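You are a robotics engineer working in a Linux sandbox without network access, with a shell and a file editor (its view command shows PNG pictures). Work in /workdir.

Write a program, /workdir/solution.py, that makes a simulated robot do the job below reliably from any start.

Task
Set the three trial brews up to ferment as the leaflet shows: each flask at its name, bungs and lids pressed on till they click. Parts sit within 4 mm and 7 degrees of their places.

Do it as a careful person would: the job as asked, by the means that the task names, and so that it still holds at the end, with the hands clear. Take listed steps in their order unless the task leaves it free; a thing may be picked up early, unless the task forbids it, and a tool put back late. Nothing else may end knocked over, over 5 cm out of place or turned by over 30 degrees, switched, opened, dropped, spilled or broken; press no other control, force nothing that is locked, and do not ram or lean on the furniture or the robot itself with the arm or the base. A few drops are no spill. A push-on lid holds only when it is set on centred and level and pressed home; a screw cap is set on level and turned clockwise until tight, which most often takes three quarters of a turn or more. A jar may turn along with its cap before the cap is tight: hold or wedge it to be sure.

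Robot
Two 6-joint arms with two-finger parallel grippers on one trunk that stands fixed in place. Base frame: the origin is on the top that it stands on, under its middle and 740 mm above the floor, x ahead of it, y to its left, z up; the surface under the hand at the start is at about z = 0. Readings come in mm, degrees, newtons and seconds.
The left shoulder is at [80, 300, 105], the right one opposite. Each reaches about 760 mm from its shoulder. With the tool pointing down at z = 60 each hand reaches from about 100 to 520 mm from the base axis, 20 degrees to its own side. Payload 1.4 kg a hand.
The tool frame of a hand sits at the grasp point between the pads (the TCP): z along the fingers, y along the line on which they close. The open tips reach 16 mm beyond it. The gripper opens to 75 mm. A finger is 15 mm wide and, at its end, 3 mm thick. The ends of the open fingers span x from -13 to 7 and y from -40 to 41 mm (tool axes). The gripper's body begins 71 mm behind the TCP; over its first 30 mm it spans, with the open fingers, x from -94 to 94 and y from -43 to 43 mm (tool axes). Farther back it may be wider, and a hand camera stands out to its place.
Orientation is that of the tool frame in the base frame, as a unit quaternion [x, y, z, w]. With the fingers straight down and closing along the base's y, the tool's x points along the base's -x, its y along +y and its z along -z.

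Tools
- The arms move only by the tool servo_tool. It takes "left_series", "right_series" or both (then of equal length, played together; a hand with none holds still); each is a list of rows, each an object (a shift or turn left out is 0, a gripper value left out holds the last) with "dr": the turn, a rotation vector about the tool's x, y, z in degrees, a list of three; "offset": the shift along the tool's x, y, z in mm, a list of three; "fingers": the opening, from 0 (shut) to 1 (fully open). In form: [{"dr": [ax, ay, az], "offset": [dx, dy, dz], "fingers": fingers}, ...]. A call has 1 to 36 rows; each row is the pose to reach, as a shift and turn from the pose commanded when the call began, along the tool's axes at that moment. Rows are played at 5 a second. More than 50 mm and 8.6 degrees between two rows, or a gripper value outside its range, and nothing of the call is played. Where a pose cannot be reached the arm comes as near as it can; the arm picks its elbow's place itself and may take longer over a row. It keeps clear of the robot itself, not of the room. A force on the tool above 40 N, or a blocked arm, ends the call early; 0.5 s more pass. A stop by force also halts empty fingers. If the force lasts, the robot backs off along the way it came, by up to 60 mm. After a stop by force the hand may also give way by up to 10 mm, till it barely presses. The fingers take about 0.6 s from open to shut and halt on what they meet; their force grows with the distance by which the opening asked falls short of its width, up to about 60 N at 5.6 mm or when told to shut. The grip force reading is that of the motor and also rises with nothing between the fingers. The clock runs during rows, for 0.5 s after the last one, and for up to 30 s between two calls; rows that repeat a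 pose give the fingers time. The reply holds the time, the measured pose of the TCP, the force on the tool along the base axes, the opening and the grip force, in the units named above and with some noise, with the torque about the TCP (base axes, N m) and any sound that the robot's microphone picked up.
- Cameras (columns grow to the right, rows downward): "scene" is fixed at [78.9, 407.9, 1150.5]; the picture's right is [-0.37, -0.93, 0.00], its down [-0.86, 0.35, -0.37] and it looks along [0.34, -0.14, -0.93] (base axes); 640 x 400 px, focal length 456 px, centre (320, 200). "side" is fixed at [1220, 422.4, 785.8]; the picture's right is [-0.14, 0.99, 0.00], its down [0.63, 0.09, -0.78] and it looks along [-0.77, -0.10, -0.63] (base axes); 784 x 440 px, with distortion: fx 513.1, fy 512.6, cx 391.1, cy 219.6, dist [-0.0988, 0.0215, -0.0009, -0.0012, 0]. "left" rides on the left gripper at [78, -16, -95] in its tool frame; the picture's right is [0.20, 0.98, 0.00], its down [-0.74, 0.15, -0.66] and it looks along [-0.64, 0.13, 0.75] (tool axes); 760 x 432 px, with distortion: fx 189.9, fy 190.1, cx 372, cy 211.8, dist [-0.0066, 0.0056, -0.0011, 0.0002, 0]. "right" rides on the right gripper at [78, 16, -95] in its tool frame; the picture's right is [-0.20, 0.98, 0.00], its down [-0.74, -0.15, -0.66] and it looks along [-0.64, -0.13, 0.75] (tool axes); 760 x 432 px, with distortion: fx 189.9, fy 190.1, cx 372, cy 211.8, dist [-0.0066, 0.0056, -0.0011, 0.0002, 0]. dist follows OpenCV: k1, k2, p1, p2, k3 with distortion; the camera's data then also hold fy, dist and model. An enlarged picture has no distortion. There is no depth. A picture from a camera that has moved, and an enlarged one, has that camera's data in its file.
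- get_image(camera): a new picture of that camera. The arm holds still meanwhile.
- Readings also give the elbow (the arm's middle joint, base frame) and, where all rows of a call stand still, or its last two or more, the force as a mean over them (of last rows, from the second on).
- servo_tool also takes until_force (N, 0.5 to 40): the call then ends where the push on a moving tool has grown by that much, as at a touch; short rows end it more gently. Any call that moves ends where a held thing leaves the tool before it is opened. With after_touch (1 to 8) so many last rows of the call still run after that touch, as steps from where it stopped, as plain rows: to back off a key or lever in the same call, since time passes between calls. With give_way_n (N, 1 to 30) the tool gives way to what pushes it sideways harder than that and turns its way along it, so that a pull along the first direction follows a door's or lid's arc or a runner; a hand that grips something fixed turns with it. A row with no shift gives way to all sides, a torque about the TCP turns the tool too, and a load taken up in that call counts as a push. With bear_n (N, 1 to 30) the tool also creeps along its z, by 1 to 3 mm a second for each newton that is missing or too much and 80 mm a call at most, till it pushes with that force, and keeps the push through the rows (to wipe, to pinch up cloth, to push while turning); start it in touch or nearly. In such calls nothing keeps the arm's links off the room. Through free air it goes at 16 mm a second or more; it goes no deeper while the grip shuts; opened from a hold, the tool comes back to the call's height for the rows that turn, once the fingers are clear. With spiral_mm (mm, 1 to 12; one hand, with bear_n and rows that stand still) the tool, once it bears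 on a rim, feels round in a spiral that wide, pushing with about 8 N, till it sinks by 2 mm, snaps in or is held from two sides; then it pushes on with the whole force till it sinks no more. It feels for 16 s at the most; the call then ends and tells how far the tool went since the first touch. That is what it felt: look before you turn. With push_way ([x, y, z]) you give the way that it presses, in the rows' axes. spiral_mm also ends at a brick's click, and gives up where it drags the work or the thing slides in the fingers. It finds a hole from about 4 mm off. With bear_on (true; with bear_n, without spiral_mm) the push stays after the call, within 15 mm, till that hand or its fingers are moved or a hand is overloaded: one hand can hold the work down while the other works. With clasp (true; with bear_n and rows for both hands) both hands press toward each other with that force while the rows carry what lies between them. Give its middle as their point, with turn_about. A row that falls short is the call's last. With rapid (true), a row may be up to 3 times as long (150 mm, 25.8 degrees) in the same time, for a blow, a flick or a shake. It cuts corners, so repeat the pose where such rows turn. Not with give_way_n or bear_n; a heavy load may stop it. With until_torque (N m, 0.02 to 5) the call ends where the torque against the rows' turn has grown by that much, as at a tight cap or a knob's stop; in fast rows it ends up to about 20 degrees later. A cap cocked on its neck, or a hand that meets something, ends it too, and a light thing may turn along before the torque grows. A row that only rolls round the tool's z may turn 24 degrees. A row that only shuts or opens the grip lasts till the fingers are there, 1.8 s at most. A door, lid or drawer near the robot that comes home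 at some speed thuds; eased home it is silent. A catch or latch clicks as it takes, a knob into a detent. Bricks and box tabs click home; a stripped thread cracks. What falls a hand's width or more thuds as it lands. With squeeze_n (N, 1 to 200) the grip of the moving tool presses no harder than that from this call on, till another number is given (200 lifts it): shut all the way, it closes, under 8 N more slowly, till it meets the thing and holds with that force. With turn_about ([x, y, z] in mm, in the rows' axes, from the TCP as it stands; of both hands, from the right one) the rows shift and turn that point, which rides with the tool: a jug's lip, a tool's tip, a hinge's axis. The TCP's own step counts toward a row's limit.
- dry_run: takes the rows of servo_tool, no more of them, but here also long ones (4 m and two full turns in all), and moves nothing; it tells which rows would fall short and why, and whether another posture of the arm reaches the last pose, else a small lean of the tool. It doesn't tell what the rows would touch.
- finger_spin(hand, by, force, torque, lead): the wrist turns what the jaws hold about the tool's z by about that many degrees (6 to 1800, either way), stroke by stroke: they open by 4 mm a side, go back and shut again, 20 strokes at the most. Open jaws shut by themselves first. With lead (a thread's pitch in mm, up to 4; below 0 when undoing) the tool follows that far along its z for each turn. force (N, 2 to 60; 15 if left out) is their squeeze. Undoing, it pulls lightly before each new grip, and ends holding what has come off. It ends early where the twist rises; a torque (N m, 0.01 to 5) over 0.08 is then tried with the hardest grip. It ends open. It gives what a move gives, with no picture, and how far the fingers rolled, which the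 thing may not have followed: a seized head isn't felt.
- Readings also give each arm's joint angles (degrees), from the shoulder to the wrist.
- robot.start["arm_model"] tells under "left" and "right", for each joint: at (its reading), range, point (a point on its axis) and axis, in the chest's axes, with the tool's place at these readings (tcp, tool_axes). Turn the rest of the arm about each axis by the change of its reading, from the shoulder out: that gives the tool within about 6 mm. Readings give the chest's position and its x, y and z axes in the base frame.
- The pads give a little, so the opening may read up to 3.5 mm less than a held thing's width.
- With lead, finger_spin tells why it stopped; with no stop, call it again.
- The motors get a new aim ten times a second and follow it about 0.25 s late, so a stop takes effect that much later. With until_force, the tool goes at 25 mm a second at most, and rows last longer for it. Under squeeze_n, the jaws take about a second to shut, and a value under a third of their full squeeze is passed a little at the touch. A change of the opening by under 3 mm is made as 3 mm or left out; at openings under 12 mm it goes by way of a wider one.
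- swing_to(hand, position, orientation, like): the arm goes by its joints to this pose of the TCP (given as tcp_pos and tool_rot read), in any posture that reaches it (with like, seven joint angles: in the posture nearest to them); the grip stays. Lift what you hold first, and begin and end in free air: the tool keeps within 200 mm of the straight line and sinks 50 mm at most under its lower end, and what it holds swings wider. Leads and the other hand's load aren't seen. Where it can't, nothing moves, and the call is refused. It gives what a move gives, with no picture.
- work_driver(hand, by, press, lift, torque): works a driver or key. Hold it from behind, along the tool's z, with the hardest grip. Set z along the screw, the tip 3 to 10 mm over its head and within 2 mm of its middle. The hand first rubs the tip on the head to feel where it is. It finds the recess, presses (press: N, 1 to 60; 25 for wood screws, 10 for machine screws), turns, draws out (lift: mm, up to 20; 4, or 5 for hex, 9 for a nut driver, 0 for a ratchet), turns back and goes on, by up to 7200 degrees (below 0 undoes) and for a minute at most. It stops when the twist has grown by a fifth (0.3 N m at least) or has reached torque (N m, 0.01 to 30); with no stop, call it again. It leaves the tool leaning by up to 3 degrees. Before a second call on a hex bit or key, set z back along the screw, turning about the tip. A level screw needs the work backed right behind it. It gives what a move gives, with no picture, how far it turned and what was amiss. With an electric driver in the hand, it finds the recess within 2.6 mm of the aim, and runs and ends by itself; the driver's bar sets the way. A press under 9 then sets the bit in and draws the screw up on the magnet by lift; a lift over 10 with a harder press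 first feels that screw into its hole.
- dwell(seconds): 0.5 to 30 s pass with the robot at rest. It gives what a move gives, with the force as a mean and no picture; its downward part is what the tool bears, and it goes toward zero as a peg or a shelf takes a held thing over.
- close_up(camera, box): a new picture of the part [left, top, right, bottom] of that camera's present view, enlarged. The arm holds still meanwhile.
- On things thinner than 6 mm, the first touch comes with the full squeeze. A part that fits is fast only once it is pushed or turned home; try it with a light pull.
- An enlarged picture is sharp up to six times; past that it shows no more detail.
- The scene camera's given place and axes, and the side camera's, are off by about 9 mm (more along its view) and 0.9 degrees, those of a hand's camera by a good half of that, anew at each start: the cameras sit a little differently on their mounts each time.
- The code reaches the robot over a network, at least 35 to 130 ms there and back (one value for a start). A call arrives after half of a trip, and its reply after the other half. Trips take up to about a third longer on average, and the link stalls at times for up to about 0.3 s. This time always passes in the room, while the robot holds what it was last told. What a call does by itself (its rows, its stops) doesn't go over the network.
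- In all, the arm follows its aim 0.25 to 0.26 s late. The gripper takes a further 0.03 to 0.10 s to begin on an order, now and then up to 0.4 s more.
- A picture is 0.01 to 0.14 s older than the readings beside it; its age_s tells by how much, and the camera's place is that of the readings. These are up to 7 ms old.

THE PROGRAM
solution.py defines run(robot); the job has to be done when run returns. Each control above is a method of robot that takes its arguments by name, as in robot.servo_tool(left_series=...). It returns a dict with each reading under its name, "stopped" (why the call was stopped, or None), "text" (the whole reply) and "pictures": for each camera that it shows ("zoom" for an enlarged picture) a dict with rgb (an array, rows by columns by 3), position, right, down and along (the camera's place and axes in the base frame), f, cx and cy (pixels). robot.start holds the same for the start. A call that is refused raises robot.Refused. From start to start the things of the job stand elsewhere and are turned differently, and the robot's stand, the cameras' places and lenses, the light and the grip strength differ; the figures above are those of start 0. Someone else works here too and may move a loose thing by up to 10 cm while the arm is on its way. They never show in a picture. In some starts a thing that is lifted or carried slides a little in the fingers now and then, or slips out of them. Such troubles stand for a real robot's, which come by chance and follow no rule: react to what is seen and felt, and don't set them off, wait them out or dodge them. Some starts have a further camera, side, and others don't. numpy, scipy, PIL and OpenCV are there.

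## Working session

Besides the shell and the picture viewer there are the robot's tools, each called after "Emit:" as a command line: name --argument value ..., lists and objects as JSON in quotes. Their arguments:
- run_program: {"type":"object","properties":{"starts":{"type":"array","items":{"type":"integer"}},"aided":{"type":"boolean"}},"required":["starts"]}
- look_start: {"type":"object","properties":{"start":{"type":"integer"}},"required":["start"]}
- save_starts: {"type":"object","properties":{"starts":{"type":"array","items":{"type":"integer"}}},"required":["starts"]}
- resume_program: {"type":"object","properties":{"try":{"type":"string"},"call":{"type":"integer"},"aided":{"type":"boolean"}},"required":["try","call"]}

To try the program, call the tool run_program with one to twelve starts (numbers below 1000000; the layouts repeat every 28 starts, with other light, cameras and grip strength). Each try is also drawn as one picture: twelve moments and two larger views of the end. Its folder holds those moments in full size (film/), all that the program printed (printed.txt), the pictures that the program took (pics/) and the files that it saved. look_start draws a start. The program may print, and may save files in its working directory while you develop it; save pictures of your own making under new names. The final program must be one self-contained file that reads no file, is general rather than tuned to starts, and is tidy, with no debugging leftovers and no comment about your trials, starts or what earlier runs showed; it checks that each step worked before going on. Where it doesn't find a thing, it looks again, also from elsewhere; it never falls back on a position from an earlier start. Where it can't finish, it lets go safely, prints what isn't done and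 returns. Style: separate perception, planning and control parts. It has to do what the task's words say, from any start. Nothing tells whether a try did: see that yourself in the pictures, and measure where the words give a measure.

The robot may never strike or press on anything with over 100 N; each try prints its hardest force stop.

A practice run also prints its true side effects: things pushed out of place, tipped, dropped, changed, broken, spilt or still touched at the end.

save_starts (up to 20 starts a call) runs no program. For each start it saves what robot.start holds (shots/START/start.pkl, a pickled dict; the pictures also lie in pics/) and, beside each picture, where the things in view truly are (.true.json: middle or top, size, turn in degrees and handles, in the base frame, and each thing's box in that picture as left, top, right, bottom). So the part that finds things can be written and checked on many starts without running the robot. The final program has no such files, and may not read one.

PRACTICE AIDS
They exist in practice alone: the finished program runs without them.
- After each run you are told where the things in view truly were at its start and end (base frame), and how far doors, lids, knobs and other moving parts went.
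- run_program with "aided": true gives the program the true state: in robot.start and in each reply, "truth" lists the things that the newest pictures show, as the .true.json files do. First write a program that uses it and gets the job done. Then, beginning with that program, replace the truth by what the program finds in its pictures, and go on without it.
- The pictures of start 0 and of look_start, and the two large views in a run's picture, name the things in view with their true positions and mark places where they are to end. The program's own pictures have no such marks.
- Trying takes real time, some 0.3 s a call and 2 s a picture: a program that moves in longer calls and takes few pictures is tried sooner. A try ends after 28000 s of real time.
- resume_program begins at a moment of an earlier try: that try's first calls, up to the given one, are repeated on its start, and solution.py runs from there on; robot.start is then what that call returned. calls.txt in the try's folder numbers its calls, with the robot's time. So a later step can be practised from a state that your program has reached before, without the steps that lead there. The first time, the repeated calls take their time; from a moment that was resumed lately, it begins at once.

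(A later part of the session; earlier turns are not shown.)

```bash
cd /workdir; cat src/a_base.py src/b_shapes.py src/d_world.py
```

```text
"""Sets up the three trial brews as the leaflet shows.

Parts of this file:
  MODEL       frames, the arm's kinematics and the shapes of the things
  PERCEPTION  finding things in pictures, and a filter that calibrates arm and cameras from them
  PLANNING    grips and collision-free ways
  CONTROL     moving the soft arm exactly, and pressing with it
  TASK        the leaflet's steps, each checked before the next

Lengths are in mm and angles in radians, unless a name says otherwise.
"""
import contextlib
import copy
import itertools
import re

import cv2
import numpy as np
from scipy.ndimage import gaussian_filter1d
from scipy.sparse.csgraph import dijkstra
from scipy.spatial import ConvexHull, KDTree
from scipy.spatial.transform import Rotation

DEG = np.pi / 180
UP = np.array([0.0, 0.0, 1.0])


class Failure(Exception):
    """A step that can't be done as things stand."""


class Link:
    """The robot, with its refusals turned into failures and a count of the clicks that it heard."""

    def __init__(self, robot):
        self.robot, self.start, self.clicks = robot, robot.start, 0

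    def call(self, control, **arguments):
        try:
            reply = getattr(self.robot, control)(**arguments)
        except self.robot.Refused as refusal:
            raise Failure(f"{control} was refused: {refusal}") from None
        self.clicks += bool(re.search("heard:.*(snap|click)", reply["text"]))
        return reply


# ======================================================================================
# MODEL: frames
# ======================================================================================

def unit(v):
    return v / np.maximum(np.linalg.norm(v, axis=-1, keepdims=True), 1e-9)


def wrap(angle):
    return (angle + np.pi) % (2 * np.pi) - np.pi


def turn(axis, angle):
    """Rotation matrices about x, y or z (axis 0, 1, 2), for any shape of angle."""
    c, s = np.cos(angle), np.sin(angle)
    i, j = (axis + 1) % 3, (axis + 2) % 3
    out = np.zeros(np.shape(angle) + (3, 3))
    out[..., axis, axis] = 1
    out[..., i, i] = out[..., j, j] = c
    out[..., j, i] = s
    out[..., i, j] = -s
    return out


def frame(position=(0, 0, 0), rotation=np.eye(3)):
    out = np.zeros(np.broadcast_shapes(np.shape(position)[:-1], rotation.shape[:-2]) + (4, 4))
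    out[..., :3, :3], out[..., :3, 3], out[..., 3, 3] = rotation, position, 1
    return out


def upright(position, yaw=0.0):
    return frame(position, turn(2, yaw))


def inverse(pose):
    return frame(-pose[:3, :3].T @ pose[:3, 3], pose[:3, :3].T)


def apply(pose, points):
    return np.asarray(points, float) @ pose[:3, :3].T + pose[:3, 3]


def shifted(pose, shift):
    return frame(pose[..., :3, 3] + shift, pose[..., :3, :3])


def twist_to_frame(twist):
    return frame(twist[:3], cv2.Rodrigues(np.array(twist[3:], float))[0])


def frame_to_twist(pose):
    return np.r_[pose[:3, 3], Rotation.from_matrix(pose[:3, :3]).as_rotvec()]


def yaw_of(pose):
    return np.arctan2(pose[1, 0], pose[0, 0])


def tilt_of(pose):
    return np.arccos(np.clip(pose[2, 2], -1, 1))


def cross_matrix(v):
    return np.array([[0, -v[2], v[1]], [v[2], 0, -v[0]], [-v[1], v[0], 0]])


def adjoint(pose):
    """Carries a small twist from the axes of pose into those of its parent."""
    out = np.zeros((6, 6))
    out[:3, :3] = out[3:, 3:] = pose[:3, :3]
    out[:3, 3:] = cross_matrix(pose[:3, 3]) @ pose[:3, :3]
    return out


# ======================================================================================
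# MODEL: the arm
# ======================================================================================

TOOL_DOWN = np.diag([-1.0, 1.0, -1.0])


def tool_rotation(heading, pitch, bank=0.0):
    """A tool that leans from straight down by pitch towards heading, its closing line off level by bank."""
    return turn(2, heading) @ turn(0, bank) @ turn(1, -np.asarray(pitch)) @ TOOL_DOWN


def tool_angles(tool):
    """Heading, pitch and bank, for any batch of tool poses."""
    return (np.arctan2(-tool[..., 0, 1], tool[..., 1, 1]), np.arctan2(-tool[..., 2, 0], -tool[..., 2, 2]),
            np.arcsin(np.clip(tool[..., 2, 1], -1, 1)))


class Kinematics:
    """One arm. Joints are counted from the posture with the upper arm up and the tool down."""

    AXES = (2, 1, 1, 1, 0, 2)
    LINKS = np.array([[20, 0, 105], [0, 0, 264], [245, 0, 60], [0, 0, -74], [0, 0, 0], [-44, 0, -166.3]])
    MASSES = ((1, (0, 0, 132), 1.47), (2, (122, 0, 54), 0.98), (3, (0, 0, -50), 0.47),
              (4, (0, 0, -10), 0.4), (5, (0, 0, -70), 0.7))
    STIFFNESS = np.array([80.0, 80, 80, 10, 10, 10])                 # N m per radian
    # How far a moving joint stops short: without load, and for each N m of its motor.
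    FRICTION = np.array([[0.25, 0.12, 0.1, 0.1, 0.32, 0.4], [0.05, 0.067, 0.065, 0.28, 0.28, 0.28]]) * DEG

    def __init__(self, side):
        self.side = side
        self.sign = 1 if side == "left" else -1
        self.base = np.array([60.0, 300 * self.sign, 0])
        self.low = np.array([-160.5 - 12.5 * self.sign, -88, -88, -178, -88, -118]) * DEG
        self.high = np.array([160.5 - 12.5 * self.sign, 118, 85, -2, 88, 118]) * DEG

    def from_reading(self, angles):
        a, s = angles, self.sign
        return np.array([-s * a[0], a[1], a[3] - 90, a[4] - 90, s * (a[5] - 90), s * a[6]]) * DEG

    def to_reading(self, q):
        q, s = np.degrees(q).tolist(), self.sign
        return [-s * q[0], q[1], 0.0, q[2] + 90, q[3] + 90, s * q[4] + 90, s * q[5]]

    def links(self, q):
        """Origins and rotations of the six links, and the TCP, for any batch of postures."""
        q = np.asarray(q, float)
        origin, rotation = np.broadcast_to(self.base, q.shape[:-1] + (3,)), np.eye(3)
        origins, rotations = [], []
        for j, axis in enumerate(self.AXES):
            rotation = rotation @ turn(axis, q[..., j])
            origins.append(origin)
            rotations.append(rotation)
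            origin = origin + rotation @ self.LINKS[j]
        return np.stack(origins, -2), np.stack(rotations, -3), origin

    def forward(self, q):
        _, rotations, tcp = self.links(q)
        return frame(tcp, rotations[..., 5, :, :] @ TOOL_DOWN)

    def jacobian(self, q):
        """The TCP's shift and turn in base axes for each joint."""
        origins, rotations, tcp = self.links(q)
        axes = rotations[np.arange(6), :, self.AXES]
        return np.vstack([np.cross(axes, tcp - origins).T, axes.T])

    def lag_for(self, q, force):
        """How far the motors must aim ahead for the TCP to exert a force."""
        return 1e-3 * self.jacobian(q)[:3].T @ force / self.STIFFNESS

    def friction(self, q, lag):
        return self.FRICTION[0] + self.FRICTION[1] * np.abs(self.STIFFNESS * lag - self.gravity_torque(q))

    def gravity_torque(self, q):
        origins, rotations, _ = self.links(q)
        axes = rotations[np.arange(6), :, self.AXES]
        torque = np.zeros(6)
        for link, centre, mass in self.MASSES:
            arms = origins[link] + rotations[link] @ centre - origins[:link + 1]
            torque[:link + 1] -= 9.81e-3 * mass * (axes[:link + 1] * np.cross(arms, UP)).sum(1)
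        return torque

    def inverse(self, pose):
        """Elbow-up postures for any batch of poses; NaN where the pose is too far."""
        flange = pose[..., :3, :3] @ TOOL_DOWN
        wrist = pose[..., :3, 3] - flange @ self.LINKS[5] - self.base
        bearing = np.arctan2(wrist[..., 1], wrist[..., 0])
        rest = turn(2, -bearing) @ flange
        pitch = np.arctan2(rest[..., 0, 2], rest[..., 2, 2])
        swing = np.arcsin(np.clip(-rest[..., 1, 2], -1, 1))
        roll = np.arctan2(rest[..., 1, 0], rest[..., 1, 1])
        upper, fore, drop = self.LINKS[1, 2], np.linalg.norm(self.LINKS[2]), -self.LINKS[3, 2]
        out = np.hypot(wrist[..., 0], wrist[..., 1]) - self.LINKS[0, 0] + drop * np.sin(pitch)
        height = wrist[..., 2] - self.LINKS[0, 2] + drop * np.cos(pitch)
        cosine = (out ** 2 + height ** 2 - upper ** 2 - fore ** 2) / (2 * upper * fore)
        bend = np.arccos(np.where(np.abs(cosine) <= 1, cosine, np.nan))
        shoulder = np.arctan2(out, height) - np.arctan2(fore * np.sin(bend), upper + fore * np.cos(bend))
        elbow = bend - np.arctan2(self.LINKS[2, 0], self.LINKS[2, 2])
        return np.stack([bearing, shoulder, elbow, pitch - shoulder - elbow, swing, roll], -1)

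    def room(self, q):
        """How far the nearest joint is from its limit, or the arm from full stretch; below 0 if beyond."""
        slack = (q[..., 2] + np.arctan2(self.LINKS[2, 0], self.LINKS[2, 2]) - 10 * DEG) / 2.5
        return np.nan_to_num(np.minimum(np.minimum(q - self.low, self.high - q).min(-1), slack), nan=-1.0)


# ======================================================================================
# MODEL: the things
# ======================================================================================

# Colour under neutral light, how far its hue may stray, and the least share of its saturation.
MATERIALS = {
    "any": ((128, 128, 128), 9.0, 1.0),
    "sheen": ((128, 128, 128), 9.0, 1.0),
    "table": ((135, 160, 178), 0.035, 0.3),
    "red": ((165, 62, 44), 0.06, 0.6),
    "yellow": ((210, 178, 42), 0.06, 0.45),
    "green": ((66, 138, 66), 0.05, 0.45),
    "blue": ((70, 108, 185), 0.05, 0.6),
    "cider": ((195, 128, 30), 0.06, 0.5),
    "plum": ((112, 32, 56), 0.07, 0.45),
    "ginger": ((192, 186, 138), 0.035, 0.5),
    "water": ((160, 192, 215), 0.04, 0.3),
    "paper": ((214, 208, 188), 0.035, 0.2),
    "white": ((192, 190, 185), 0.04, 0.0),
    "wood": ((178, 134, 76), 0.045, 0.6),
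    "dark": ((78, 80, 84), 0.05, 0.0),
}
MATERIAL_INDEX = {name: i for i, name in enumerate(MATERIALS)}
ANY, SHEEN = MATERIAL_INDEX["any"], MATERIAL_INDEX["sheen"]


class Outline:
    """Samples of a thing's edges in its own axes.

    Each has a point, a tangent, a direction into the face that is seen beside it, that face's
    material, the material on the other side (ANY for the background) and whether it is seen.
    """

    FIELDS = ("points", "tangents", "inward", "inner", "outer", "seen")

    def __init__(self, points, tangents, inward, inner, outer, seen):
        count = len(points)
        self.points = np.asarray(points, float)
        self.tangents = np.broadcast_to(tangents, (count, 3))
        self.inward = np.broadcast_to(inward, (count, 3))
        self.inner = np.broadcast_to(inner, count)
        self.outer = np.broadcast_to(outer, count)
        self.seen = np.broadcast_to(seen, count)

    @classmethod
    def join(cls, outlines):
        return cls(*(np.concatenate([getattr(o, name) for o in outlines]) for name in cls.FIELDS))

    def pick(self, mask):
        return Outline(*(getattr(self, name)[mask] for name in self.FIELDS))


class Hull:
    """A convex solid, as the planes round some points."""

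    def __init__(self, corners, planes=None):
        self.corners = np.asarray(corners, float)
        if planes is None:
            planes = np.unique(ConvexHull(self.corners).equations.round(5), axis=0)
        self.planes = planes

    def skin(self, step):
        """Points along the solid's edges and across its faces, about step apart."""
        triangles = self.corners[ConvexHull(self.corners).simplices]
        ends = np.concatenate([triangles[:, [0, 1]], triangles[:, [1, 2]], triangles[:, [0, 2]]])
        share = np.linspace(0, 1, 13)[:, None, None]
        points = np.concatenate([self.corners, (share * ends[:, 0] + (1 - share) * ends[:, 1]).reshape(-1, 3)])
        return points[np.unique(np.floor(points / step), axis=0, return_index=True)[1]]

    def moved(self, pose):
        normals = self.planes[:, :3] @ pose[:3, :3].T
        return Hull(apply(pose, self.corners), np.c_[normals, self.planes[:, 3] - normals @ pose[:3, 3]])

    def distance(self, points):
        """Distance from outside; a little short of the truth beside edges."""
        return ((self.planes[:, :3] @ points.T).T + self.planes[:, 3]).max(-1)

    def hides(self, points, eye, margin=0.0):
        """Whether the solid, grown by margin, lies between each point and the eye."""
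        start = self.planes[:, :3] @ eye + self.planes[:, 3] - margin
        slope = (points - eye) @ self.planes[:, :3].T
        cut = -start / np.where(np.abs(slope) < 1e-9, 1e-9, slope)
        enter = np.where(slope < 0, cut, 0).max(1)
        leave = np.where(slope >= 0, cut, 1).min(1)
        return enter < leave


def box_hull(low, high):
    return Hull(list(itertools.product(*zip(low, high))))


def ring(radius, height, count=10, share=1.0):
    """Points on a level circle, or on the share of it that lies towards x."""
    angles = (np.arange(count) + 0.5 - count / 2) * 2 * np.pi * share / count
    return np.c_[radius * np.cos(angles), radius * np.sin(angles), np.full(count, height)]


def round_hull(rings, centre=(0, 0)):
    angles = np.arange(16) * np.pi / 8
    return Hull([(centre[0] + r * np.cos(a), centre[1] + r * np.sin(a), z) for r, z in rings for a in angles])


class Lathe:
    """A turned shape. Each row is (radius, height, material of the face that follows, use).

    The rows run from the bottom outwards, up, and inwards. In use, "o" says that the ring at
    the row is a usable edge and "|" that the face after it has a usable silhouette.
    """

    def __init__(self, rows, centre=(0, 0), step=3.0):
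        self.profile = np.array([row[:2] for row in rows], float)
        self.materials = [MATERIAL_INDEX[row[2]] for row in rows]
        self.uses = [row[3] for row in rows]
        self.centre = np.array([*centre, 0.0])
        self.counts = [int(np.clip(2 * np.pi * r / step, 16, 48)) for r in self.profile[:, 0]]
        lengths = np.linalg.norm(np.diff(self.profile, axis=0), axis=1)
        self.side_counts = np.clip(lengths / (0.6 * step), 2, 14).astype(int)

    def outline(self, eye):
        eye = eye - self.centre
        along = unit(np.diff(self.profile, axis=0))
        parts = [self._ring(i, along, eye) for i, use in enumerate(self.uses) if "o" in use]
        parts += [self._sides(i, along[i], eye) for i, use in enumerate(self.uses) if "|" in use]
        out = Outline.join(parts)
        out.seen = out.seen & ~self._hides(out.points, eye)
        out.points = out.points + self.centre
        return out

    @staticmethod
    def _spun(vector, angles):
        return np.c_[vector[..., 0] * np.cos(angles), vector[..., 0] * np.sin(angles), vector[..., 1] + 0 * angles]

    def _ring(self, i, along, eye):
        angles = np.arange(self.counts[i]) * 2 * np.pi / self.counts[i]
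        points = self._spun(self.profile[i], angles)
        sight = unit(eye - points)
        before, after = ((self._spun(np.array([along[k, 1], -along[k, 0]]), angles) * sight).sum(1)
                         for k in (i - 1, i))
        use_after = after > before
        inward = np.where(use_after[:, None], self._spun(along[i], angles), self._spun(-along[i - 1], angles))
< truncated lines 367-533 >
..., 92, "any", ""),
                           (25.1, 104, "blue", ""), (26, 104, "blue", "o|"), (26, 115, "blue", "o"),
                           (10.4, 115, "blue", "o"), (8, 112.6, "blue", "")])],
                   [round_hull([(26, 0), (26, 115)])]),
    "bung": Shape([Lathe([(0, 0, "red", ""), (11.8, 0, "red", "o|"), (13.8, 7.5, "red", "|"), (13.8, 16, "red", ""),
                          (19, 16, "red", "o|"), (19, 28, "red", "o"), (6.6, 28, "red", "o"), (5.2, 26.6, "red", "")],
                         step=2.5)],
                  [round_hull([(12, 0), (14, 16)]), round_hull([(19, 16), (19, 28)])]),
    "float": Shape([Lathe([(0, 0, "yellow", ""), (10.5, 0, "yellow", "o|"), (10.5, 29, "yellow", "o"),
                           (0, 30.2, "yellow", "")], step=2.0)],
                   [round_hull([(10.5, 0), (10.5, 30)])]),
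    "lid": Shape([Lathe([(0, 0, "green", ""), (21.3, 0, "green", "o|"), (21.3, 11.5, "green", "o"),
                         (0, 11.5, "green", "")], step=2.5)],
                 [round_hull([(21.3, 0), (21.3, 11.5)])]),
    "cup": Shape([Lathe([(0, 0, "white", ""), (3.2, 0, "white", "o|"), (4.8, 3.5, "white", "|"), (4.8, 22, "white", ""),
                         (11, 22, "any", "|"), (17, 28, "white", "o|"), (17, 84, "white", "o"),
                         (14, 84, "white", "o"), (14, 30, "white", "")])],
                 [round_hull([(4.8, 0), (4.8, 22)]), round_hull([(11, 22), (17, 28), (17, 84)])]),
    "holder": Shape([Block((200, 70, 32), "wood"),
                     Lathe([(0, 32, "wood", ""), (11, 32, "wood", "|"), (11, 70, "wood", "o"), (6, 70, "wood", "")],
                           TUBE_SEAT[:2])],
                    [box_hull((-100, -35, 0), (100, 35, 32)), round_hull([(11, 32), (11, 70)], TUBE_SEAT[:2])]),
    "tube": Shape([Pipe(4.8, TUBE_SPAN, 161, 16.5, 122),
                   Lathe([(0, 96, "white", ""), (3.2, 96, "white", "o|"), (4.8, 100, "white", "|"),
                          (4.8, 116, "white", ""), (8, 116, "white", "o|"), (8, 120, "white", "o"),
                          (4.8, 120, "white", "")], (TUBE_SPAN, 0))],
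                  [round_hull([(5, 0), (5, 160)]), box_hull((-5, -5, 154), (TUBE_SPAN + 5, 5, 166)),
                   round_hull([(5, 96), (8, 118), (5, 160)], (TUBE_SPAN, 0))]),
    "leaflet": leaflet_shape(),
}


# ======================================================================================
# MODEL: the room that the robot takes
# ======================================================================================

def open_fingers_shape():
    """The open fingers' edges as the hand's own camera sees them."""
    outer = np.array([(7, 39.3, 15.4), (7.3, 43.9, -12.5), (8.8, 53, -36)])
    inner = np.array([(6.7, 37.2, 16), (-4.8, 37.3, 16.2), (-17.2, 37.4, 3.4), (-32.4, 38.2, -13.2)])
    strokes = [Stroke(line * (1, s, 1), (0, s * way, 0), "dark") for line, way in ((outer, -1), (inner, 1))
               for s in (-1, 1)]
    return Shape(strokes, [box_hull((-32, -53, -36), (10, 53, 16))])


OPEN = 75.0
# A finger in tool axes as (x, thickness, z): its tip, and the rest up to the gripper's body.
FINGER_PARTS = (((7, 2.5, 16), (-6, 2.5, 16), (7, 6.5, -12), (-32, 4, -12)),
                ((7, 6.5, -12), (-32, 4, -12), (7, 28, -68), (-50, 28, -68), (-100, 20, -68), (-100, 14, -62)))
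FINGER_HULLS = [(s, Hull([(x, s * y, z) for x, thick, z in part for y in (0, thick)]))
                for s in (-1, 1) for part in FINGER_PARTS]
GRIPPER_BODY = box_hull((-100, -56, -105), (6, 56, -68))
LINK_BALLS = ([(1, (0, 0, z), 44) for z in range(44, 221, 44)] + [(1, (0, 0, 264), 56)]
              + [(2, (x, 0, min(x, 60)), 42) for x in range(35, 246, 35)]
              + [(3, (x, 0, z), 44) for x, z in ((0, -10), (0, -45), (0, -74), (35, -45), (60, -70))]
              + [(5, (0, 0, z), 42) for z in (-25, -50)])
MAST = [round_hull([(50, 0), (50, 25), (40, 90)]),
        Hull([(x + dx, y, z) for x, z in ((3, 80), (-170, 600)) for dx in (-22, 22) for y in (-22, 22)])]


def finger_hulls(opening):
    return [hull.moved(frame((0, s * opening / 2, 0))) for s, hull in FINGER_HULLS]


def camera_balls(kinematics):
    """The hand camera and its stick in tool axes, as x, y, z and radius."""
    y = -18 * kinematics.sign
    return np.array([(86, y, -105, 18)] + [(x, y * (x + 44) / 130, -118 + 0.15 * x, 9) for x in (10, 25, 40, 55, 70)])


def link_balls(kinematics, q):
    """The arm's links as x, y, z and radius, for any batch of postures."""
    origins, rotations, _ = kinematics.links(q)
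    links, centres, radii = (np.array(column) for column in zip(*LINK_BALLS))
    centres = origins[..., links, :] + np.einsum("...nij,nj->...ni", rotations[..., links, :, :], centres)
    return np.concatenate([centres, np.broadcast_to(radii[:, None], centres.shape[:-1] + (1,))], -1)


def foot_hulls(kinematics):
    """The plate and the column that an arm stands on."""
    x, y, _ = kinematics.base
    return [box_hull((x - 38, y - 100, 0), (x + 38, y + 100, 8)), round_hull([(52, 0), (60, 140)], (x, y))]


def keep_out(kinematics):
    """The room round an arm's foot that the robot won't let a hand's camera or the middle of a finger into."""
    x, y, _ = kinematics.base
    return [box_hull((x - 48, y - 114, 0), (x + 48, y + 114, 54)), round_hull([(69, 0), (69, 114)], (x, y))]

# ======================================================================================
# PERCEPTION: what is known about arms, cameras and things, and how well
# ======================================================================================

def spread(shift, angle_deg):
    """Six standard deviations of a pose; each argument is one number or three."""
    return np.r_[np.broadcast_to(shift, 3), np.broadcast_to(angle_deg, 3) * DEG]


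class Body:
    """A thing or a camera, with its pose in the axes of its parent (None is the base)."""

    def __init__(self, kind, local, parent=None):
        self.kind, self.local, self.parent = kind, local, parent
        self.shape = SHAPES.get(kind)
        self.block = None

    @property
    def pose(self):
        return self.local if self.parent is None else self.parent.pose @ self.local

    @property
    def held(self):
        return isinstance(self.parent, Hand)

    @property
    def root(self):
        """The thing at the bottom of the stack that it is in."""
        return self.parent.root if isinstance(self.parent, Body) else self

    @property
    def slack(self):
        """How far it may shift between two looks: it slides in a grip, on the bench, or wobbles in a seat."""
        if self.held:
            return spread(3, 5)
        return spread((3, 3, 0.1), (0.1, 0.1, 1)) if self.parent is None else spread((1.5, 1.5, 0.5), 1.5)

    @property
    def looks(self):
        """The shapes that it may have now: a rubber bung gives in a grip."""
        share = (self.parent.opening + 1.2) / self.shape.size if self.kind == "bung" and self.held else 1
        return [self.shape] + [Squashed(self.shape, self.local[1, :3], max(share, 0.8))] * bool(share < 0.97)

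    def hulls(self):
        pose = self.pose
        return [hull.moved(pose) for hull in self.shape.hulls]

    def jacobian(self, size):
        """How the errors in the filter move this body, in its own axes."""
        out = np.zeros((6, size))
        if self.parent is not None:
            out += adjoint(inverse(self.local)) @ self.parent.jacobian(size)
        out[:, self.block] += np.eye(6)
        return out

    def correct(self, step):
        self.local = self.local @ twist_to_frame(step)


class Hand:
    """Where a tool truly is. The arm's foot is a little off, and each joint departs from its reading
    by an offset, by flex and play that follow the motor's torque, and by a wobble."""

    DOUBT = np.array([[0.1, 1, 1, 3, 1.5, 1.5], [0.02, 0.02, 0.02, 0.3, 0.5, 0.5], [0.15, 0.12, 0.12, 0.25, 0.15, 0.15],
                      [0.06, 0.04, 0.04, 0.08, 0.1, 0.1]]) * DEG
    USUAL = np.array([[0] * 6, [-0.02, -0.02, -0.02, -0.3, -0.5, -0.5], [-0.14, -0.14, -0.14, -0.1, -0.05, -0.05],
                      [0] * 6]) * DEG
    shape = None

    def __init__(self, side):
        self.side, self.kinematics = side, Kinematics(side)
        self.foot = Body("foot", frame(self.kinematics.base))
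        self.errors = self.USUAL.copy()
        self.read, self.command = np.zeros(6), np.zeros(6)
        self.opening, self.home = OPEN, self.kinematics.base          # home: where the tool was at the start
        self.block = None

    def causes(self, read, lag):
        stiffness = self.kinematics.STIFFNESS
        torque = stiffness * lag - self.kinematics.gravity_torque(read)
        return np.array([np.ones(6), torque, np.tanh(torque / (0.1 * DEG * stiffness)), np.ones(6)])

    def departure(self, read, lag):
        """The true joint angles less the read ones, with the motors aiming lag ahead."""
        return (self.causes(read, lag) * self.errors).sum(0)

    @property
    def misplacement(self):
        return self.foot.pose @ frame(-self.kinematics.base)

    @property
    def posture(self):
        return self.read + self.departure(self.read, self.command - self.read)

    @property
    def pose(self):
        return self.misplacement @ self.kinematics.forward(self.posture)

    def posture_for(self, poses):
        return self.kinematics.inverse(inverse(self.misplacement) @ poses)

    def room(self, postures):
        """How far the joints are from their limits, truly and as read."""
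        return np.minimum(self.kinematics.room(postures), self.kinematics.room(postures - self.errors[0]))

    def balls(self, postures):
        balls = link_balls(self.kinematics, postures)
        balls[..., :3] = apply(self.misplacement, balls[..., :3])
        return balls

    def jacobian(self, size):
        posture = self.posture
        tool = self.kinematics.forward(posture)
        own_axes = np.kron(np.eye(2), tool[:3, :3].T) @ self.kinematics.jacobian(posture)
        out = adjoint(inverse(tool) @ frame(self.kinematics.base)) @ self.foot.jacobian(size)
        out[:, self.block] = np.hstack([own_axes * cause for cause in self.causes(self.read, self.command - self.read)])
        return out

    def correct(self, step):
        self.errors += step.reshape(self.errors.shape)


class World:
    """A Kalman filter over all bodies and hands."""

    def __init__(self):
        self.covariance = np.zeros((0, 0))
        self.members, self.things = [], []
        self.fence, self.berth = None, 0.0          # berth: a further margin that the robot wants round itself
        self.hands = {side: self.add(Hand(side), Hand.DOUBT.ravel()) for side in ("left", "right")}
        for hand in self.hands.values():
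            self.add(hand.foot, spread((12, 12, 6), (1, 1, 1.5)))

    def add(self, member, sigmas):
        size = len(self.covariance)
        member.block = slice(size, size + len(sigmas))
        self.covariance = np.pad(self.covariance, (0, len(sigmas)))
        self.members.append(member)
        self.loosen(member, sigmas)
        return member

    def all(self, *kinds):
        return [thing for thing in self.things if thing.kind in kinds]

    def one(self, kind):
        return self.all(kind)[0]

    def carried(self, hand):
        return next((thing for thing in self.things if thing.parent is hand), None)

    def loosen(self, member, sigmas):
        self.covariance[member.block, member.block] += np.diag(np.square(sigmas))

    def shake(self, hand):
        """The joints may have settled otherwise in their play."""
        self.loosen(hand, np.r_[np.zeros(18), np.full(6, 0.15 * DEG)])

    def reset(self, body, local, parent, sigmas):
        """Forgets where a body was."""
        body.local, body.parent = local, parent
        self.covariance[body.block, :] = self.covariance[:, body.block] = 0
        self.loosen(body, sigmas)

    def relation(self, body, reference):
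        """The body's pose in the axes of reference, and how the filter's errors move it."""
        size = len(self.covariance)
        if reference is None:
            return body.pose, body.jacobian(size)
        pose = inverse(reference.pose) @ body.pose
        return pose, body.jacobian(size) - adjoint(inverse(pose)) @ reference.jacobian(size)

    def doubt(self, body, reference):
        """The covariance of the body's pose relative to reference, in the body's axes."""
        jacobian = self.relation(body, reference)[1]
        return jacobian @ self.covariance @ jacobian.T

    def attach(self, body, parent):
        """From now on the body moves with parent."""
        change = np.eye(len(self.covariance))
        body.local, change[body.block] = self.relation(body, parent)
        body.parent = parent
        self.covariance = change @ self.covariance @ change.T

    def set_posture(self, hand, read):
        """Takes a new reading; the wobble is forgotten as far as the joints have moved."""
        travel = np.abs(read - hand.read)
        keep = np.exp(-(travel + 0.3 * travel.max()) / (5 * DEG))
        rows = np.arange(hand.block.stop - 6, hand.block.stop)
        hand.read = read
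        hand.errors[-1] *= keep
        self.covariance[rows, :] *= keep[:, None]
        self.covariance[:, rows] *= keep
        self.covariance[rows, rows] += (1 - keep ** 2) * Hand.DOUBT[-1] ** 2

    def observe(self, body, reference, pose, information, twist=np.zeros(6), limit=np.inf):
        """Takes in that the body lies at pose (moved by twist) in the axes of reference.

        Refuses, and gives False, if that is more than limit standard deviations from what is known.
        """
        values, vectors = np.linalg.eigh((information + information.T) / 2)
        whiten = (vectors * np.sqrt(np.maximum(values, 0))).T
        total = np.zeros(len(self.covariance))
        for turn_number in range(3):
            believed, jacobian = self.relation(body, reference)
            miss = whiten @ (twist - frame_to_twist(inverse(pose) @ believed))
            effect = whiten @ jacobian
            weight = np.linalg.inv(effect @ self.covariance @ effect.T + np.eye(6))
            if turn_number == 0 and miss @ weight @ miss > limit ** 2:
                return False
            gain = self.covariance @ effect.T @ weight
            step = gain @ (miss + effect @ total) - total
            total += step
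            for member in self.members:
                member.correct(step[member.block])
        self.covariance -= gain @ effect @ self.covariance
        self.covariance = (self.covariance + self.covariance.T) / 2
        return True

    def settle(self, thing, seat):
        """Takes in that a thing sits on a seat."""
        place = seat.pose if seat.base is None else inverse(seat.base.pose) @ seat.pose
        sigmas = spread((seat.play, seat.play, 0.3), (0.4, 0.4, 60))
        self.observe(thing, seat.base, upright(place[:3, 3], yaw_of(thing.local)), np.diag(sigmas ** -2))
```

```bash
cd /workdir; sed -n 135,315p src/b_shapes.py
```

```text
        points = self._spun(self.profile[i], angles)
        sight = unit(eye - points)
        before, after = ((self._spun(np.array([along[k, 1], -along[k, 0]]), angles) * sight).sum(1)
                         for k in (i - 1, i))
        use_after = after > before
        inward = np.where(use_after[:, None], self._spun(along[i], angles), self._spun(-along[i - 1], angles))
        inner = np.where(use_after, self.materials[i], self.materials[i - 1])
        other = np.where(use_after, self.materials[i - 1], self.materials[i])
        lesser = np.minimum(before, after)
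        inner = np.where(np.maximum(before, after) < 0.5, ANY, inner)       # a face seen flat mirrors the room
        other = np.where(lesser < 0.5, SHEEN, other)
        seen = (np.maximum(before, after) > 0.15) & ((lesser < 0) | (lesser > 0.08))
        tangents = np.c_[-np.sin(angles), np.cos(angles), 0 * angles]
        return Outline(points, tangents, inward, inner, np.where(lesser > 0, other, ANY), seen)

    def _sides(self, i, along, eye):
        share = np.tile((np.arange(self.side_counts[i]) + 0.5) / self.side_counts[i], 2)
        spots = self.profile[i] + share[:, None] * (self.profile[i + 1] - self.profile[i])
        cosine = (spots[:, 0] + along[0] / along[1] * (eye[2] - spots[:, 1])) / max(np.hypot(*eye[:2]), 1e-6)
        hand = np.repeat([-1, 1], self.side_counts[i])
        angles = np.arctan2(eye[1], eye[0]) + hand * np.arccos(np.clip(cosine, -1, 1))
        inward = self._spun(np.array([-along[1], along[0]]), angles)
        return Outline(self._spun(spots, angles), self._spun(along, angles), inward,
                       self.materials[i], ANY, np.abs(cosine) < 0.9)

    def _hides(self, points, eye):
        outer = self.profile[:np.argmax(self.profile[:, 1]) + 1]
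        rays = points[:, None] + np.geomspace(1, 160, 36)[:, None] * unit(eye - points)[:, None]
        radius = np.interp(rays[..., 2], outer[:, 1] + 1e-6 * np.arange(len(outer)), outer[:, 0], 0, 0)
        return (np.hypot(rays[..., 0], rays[..., 1]) < radius - 0.4).any(1)


class Block:
    """A box that stands on the table; its top may be narrower in y than its foot."""

    def __init__(self, size, material, top_width=None):
        length, width, height = size
        corners = np.array([(x * length / 2, y * wide / 2, z) for x in (-1, 1) for y in (-1, 1)
                            for z, wide in ((0, width), (height, top_width or width))])
        self.hull = Hull(corners)
        self.material = MATERIAL_INDEX[material]
        on_face = np.abs(corners @ self.hull.planes[:, :3].T + self.hull.planes[:, 3]) < 0.05
        self.edges = [(corners[i], corners[j], self.hull.planes[on_face[i] & on_face[j], :3])
                      for i, j in itertools.combinations(range(8), 2) if (on_face[i] & on_face[j]).sum() == 2]

    def outline(self, eye):
        parts = []
        for start, end, normals in self.edges:
            count = int(np.clip(np.linalg.norm(end - start) / 10, 3, 24))
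            points, tangent = start + np.linspace(0.05, 0.95, count)[:, None] * (end - start), unit(end - start)
            facing = unit(eye - points) @ normals.T
            inward = np.cross(normals, tangent)
            inward *= -np.sign((inward * normals[::-1]).sum(1))[:, None]
            seen = (facing.max(1) > 0.15) & (facing.min(1) < 0)
            parts.append(Outline(points, tangent, inward[facing.argmax(1)], self.material, ANY, seen))
        return Outline.join(parts)


class Patch:
    """A coloured rectangle on a level, dark face."""

    def __init__(self, centre, half, material):
        self.centre, self.half = np.array(centre, float), np.array([*half, 0.0])
        self.material = MATERIAL_INDEX[material]

    def outline(self, eye):
        axes, parts = np.eye(3), []
        for (k, count, reach), s in itertools.product(((0, 8, 0.9), (1, 3, 0.5)), (-1, 1)):
            run = np.linspace(-reach, reach, count)[:, None] * axes[k]
            points = self.centre + (s * axes[1 - k] + run) * self.half
            parts.append(Outline(points, axes[k], -s * axes[1 - k], self.material, MATERIAL_INDEX["dark"],
                                 unit(eye - points)[:, 2] > 0.2))
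        return Outline.join(parts)


class Pipe:
    """A pipe bent into an upside-down U in the x-z plane, with its long leg on the z axis."""

    def __init__(self, radius, span, top, bend, short_end):
        self.sizes = np.array([radius, span, top, bend, short_end], float)

    def centre_line(self):
        _, span, top, bend, short_end = self.sizes
        arc = np.linspace(0, np.pi / 2, 6)
        line = [(0, z) for z in np.linspace(3, top - bend - 4, 30)]
        line += [(bend - bend * np.cos(a), top - bend + bend * np.sin(a)) for a in arc]
        line += [(x, top) for x in np.linspace(bend + 4, span - bend - 4, 14)]
        line += [(span - bend + bend * np.sin(a), top - bend + bend * np.cos(a)) for a in arc]
        line += [(span, z) for z in np.linspace(top - bend - 3, short_end + 2, 7)]
        return np.insert(np.array(line), 1, 0, axis=1)

    def outline(self, eye):
        line = self.centre_line()
        tangents = unit(np.gradient(line, axis=0))
        across = np.cross(tangents, unit(eye - line))
        seen = np.linalg.norm(across, axis=1) > 0.35
        return Outline.join([Outline(line + s * self.sizes[0] * unit(across), tangents, -s * unit(across),
                                     MATERIAL_INDEX["white"], ANY, seen) for s in (-1, 1)])


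class Stroke:
    """A line that is an edge from wherever it is seen."""

    def __init__(self, corners, inward, material):
        self.corners, self.inward, self.material = np.array(corners, float), inward, MATERIAL_INDEX[material]

    def outline(self, eye):
        return Outline.join([Outline(a + np.linspace(0.12, 0.88, 9)[:, None] * (b - a), unit(b - a), self.inward,
                                     self.material, ANY, True) for a, b in itertools.pairwise(self.corners)])


class Shape:
    """What a kind of thing looks like (pieces) and the room that it takes (hulls)."""

    def __init__(self, pieces, hulls):
        self.pieces, self.hulls = pieces, hulls
        self.corners = np.concatenate([hull.corners for hull in hulls])
        self.middle = (self.corners.min(0) + self.corners.max(0)) / 2
        self.height = self.corners[:, 2].max()
        self.skin = np.concatenate([hull.skin(20) for hull in hulls])
        self.size = np.ptp(self.corners, axis=0).max()

    def outline(self, eye):
        return Outline.join([piece.outline(eye) for piece in self.pieces])


class Squashed:
    """A shape that is pressed to a share of its size along an axis."""

    def __init__(self, shape, axis, share):
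        self.shape, self.matrix = shape, np.eye(3) - (1 - share) * np.outer(axis, axis)

    def outline(self, eye):
        plain = self.shape.outline(np.linalg.solve(self.matrix, eye))
        return Outline(plain.points @ self.matrix, plain.tangents @ self.matrix, plain.inward @ self.matrix,
                       plain.inner, plain.outer, plain.seen)


BREWS = ("cider", "plum", "ginger")
VESSELS = BREWS + ("water",)
WELLS = {"cider": (-145, 6, 8), "plum": (-40, 6, 8), "ginger": (65, 6, 8), "water": (155, 6, 8)}
STAND_TOP = 24.0
CUP_SEATS = ((-75, 0, 10), (-5, 0, 10))
FLOAT_SEAT = (0, 0, 35)
TUBE_SEAT = (70, 0, 5)
TUBE_SPAN = 90.0


def flask_shape(liquid):
    return Shape([Lathe([(0, 0, liquid, ""), (33, 0, liquid, ""), (34.5, 3, liquid, ""), (34.5, 16, liquid, "|"),
                         (34.5, 32, liquid, ""), (36.25, 39.5, "paper", "o|"), (36.25, 75.9, liquid, "o"),
                         (34.5, 84, liquid, "|"), (34.5, 105.5, "any", "o"), (34.5, 110, "any", "|"),
                         (18, 127, "any", "o|"), (18, 151, "any", ""), (19.2, 151, "any", "|"),
                         (19.2, 155, "any", "o"), (14.4, 155, "any", "o"), (14.4, 130, "any", "")])],
                 [round_hull([(36, 0), (36, 109), (18, 127)]), round_hull([(18, 127), (19, 155)])])


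def stand_shape():
    pieces = [Block((400, 110, STAND_TOP), "dark")]
    for name, (x, _, _) in WELLS.items():
        pieces += [Patch((x, -43.6, STAND_TOP), (35.1, 8.2), name), Patch((x, 50, STAND_TOP), (34.2, 3.6), name)]
    return Shape(pieces, [box_hull((-200, -55, 0), (200, 55, STAND_TOP))])


def leaflet_shape():
    card = Block((420, 193, 265), "paper", top_width=6)
    return Shape([card], [card.hull])


SHAPES = {
    "stand": stand_shape(),
    **{name: flask_shape(name) for name in BREWS},
    "water": Shape([Lathe([(0, 0, "any", ""), (25.1, 0, "any", ""), (25.1, 8, "any", "|"), (25.1, 92, "any", ""),
                           (25.1, 104, "blue", ""), (26, 104, "blue", "o|"), (26, 115, "blue", "o"),
                           (10.4, 115, "blue", "o"), (8, 112.6, "blue", "")])],
                   [round_hull([(26, 0), (26, 115)])]),
    "bung": Shape([Lathe([(0, 0, "red", ""), (11.8, 0, "red", "o|"), (13.8, 7.5, "red", "|"), (13.8, 16, "red", ""),
                          (19, 16, "red", "o|"), (19, 28, "red", "o"), (6.6, 28, "red", "o"), (5.2, 26.6, "red", "")],
                         step=2.5)],
                  [round_hull([(12, 0), (14, 16)]), round_hull([(19, 16), (19, 28)])]),
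    "float": Shape([Lathe([(0, 0, "yellow", ""), (10.5, 0, "yellow", "o|"), (10.5, 29, "yellow", "o"),
```

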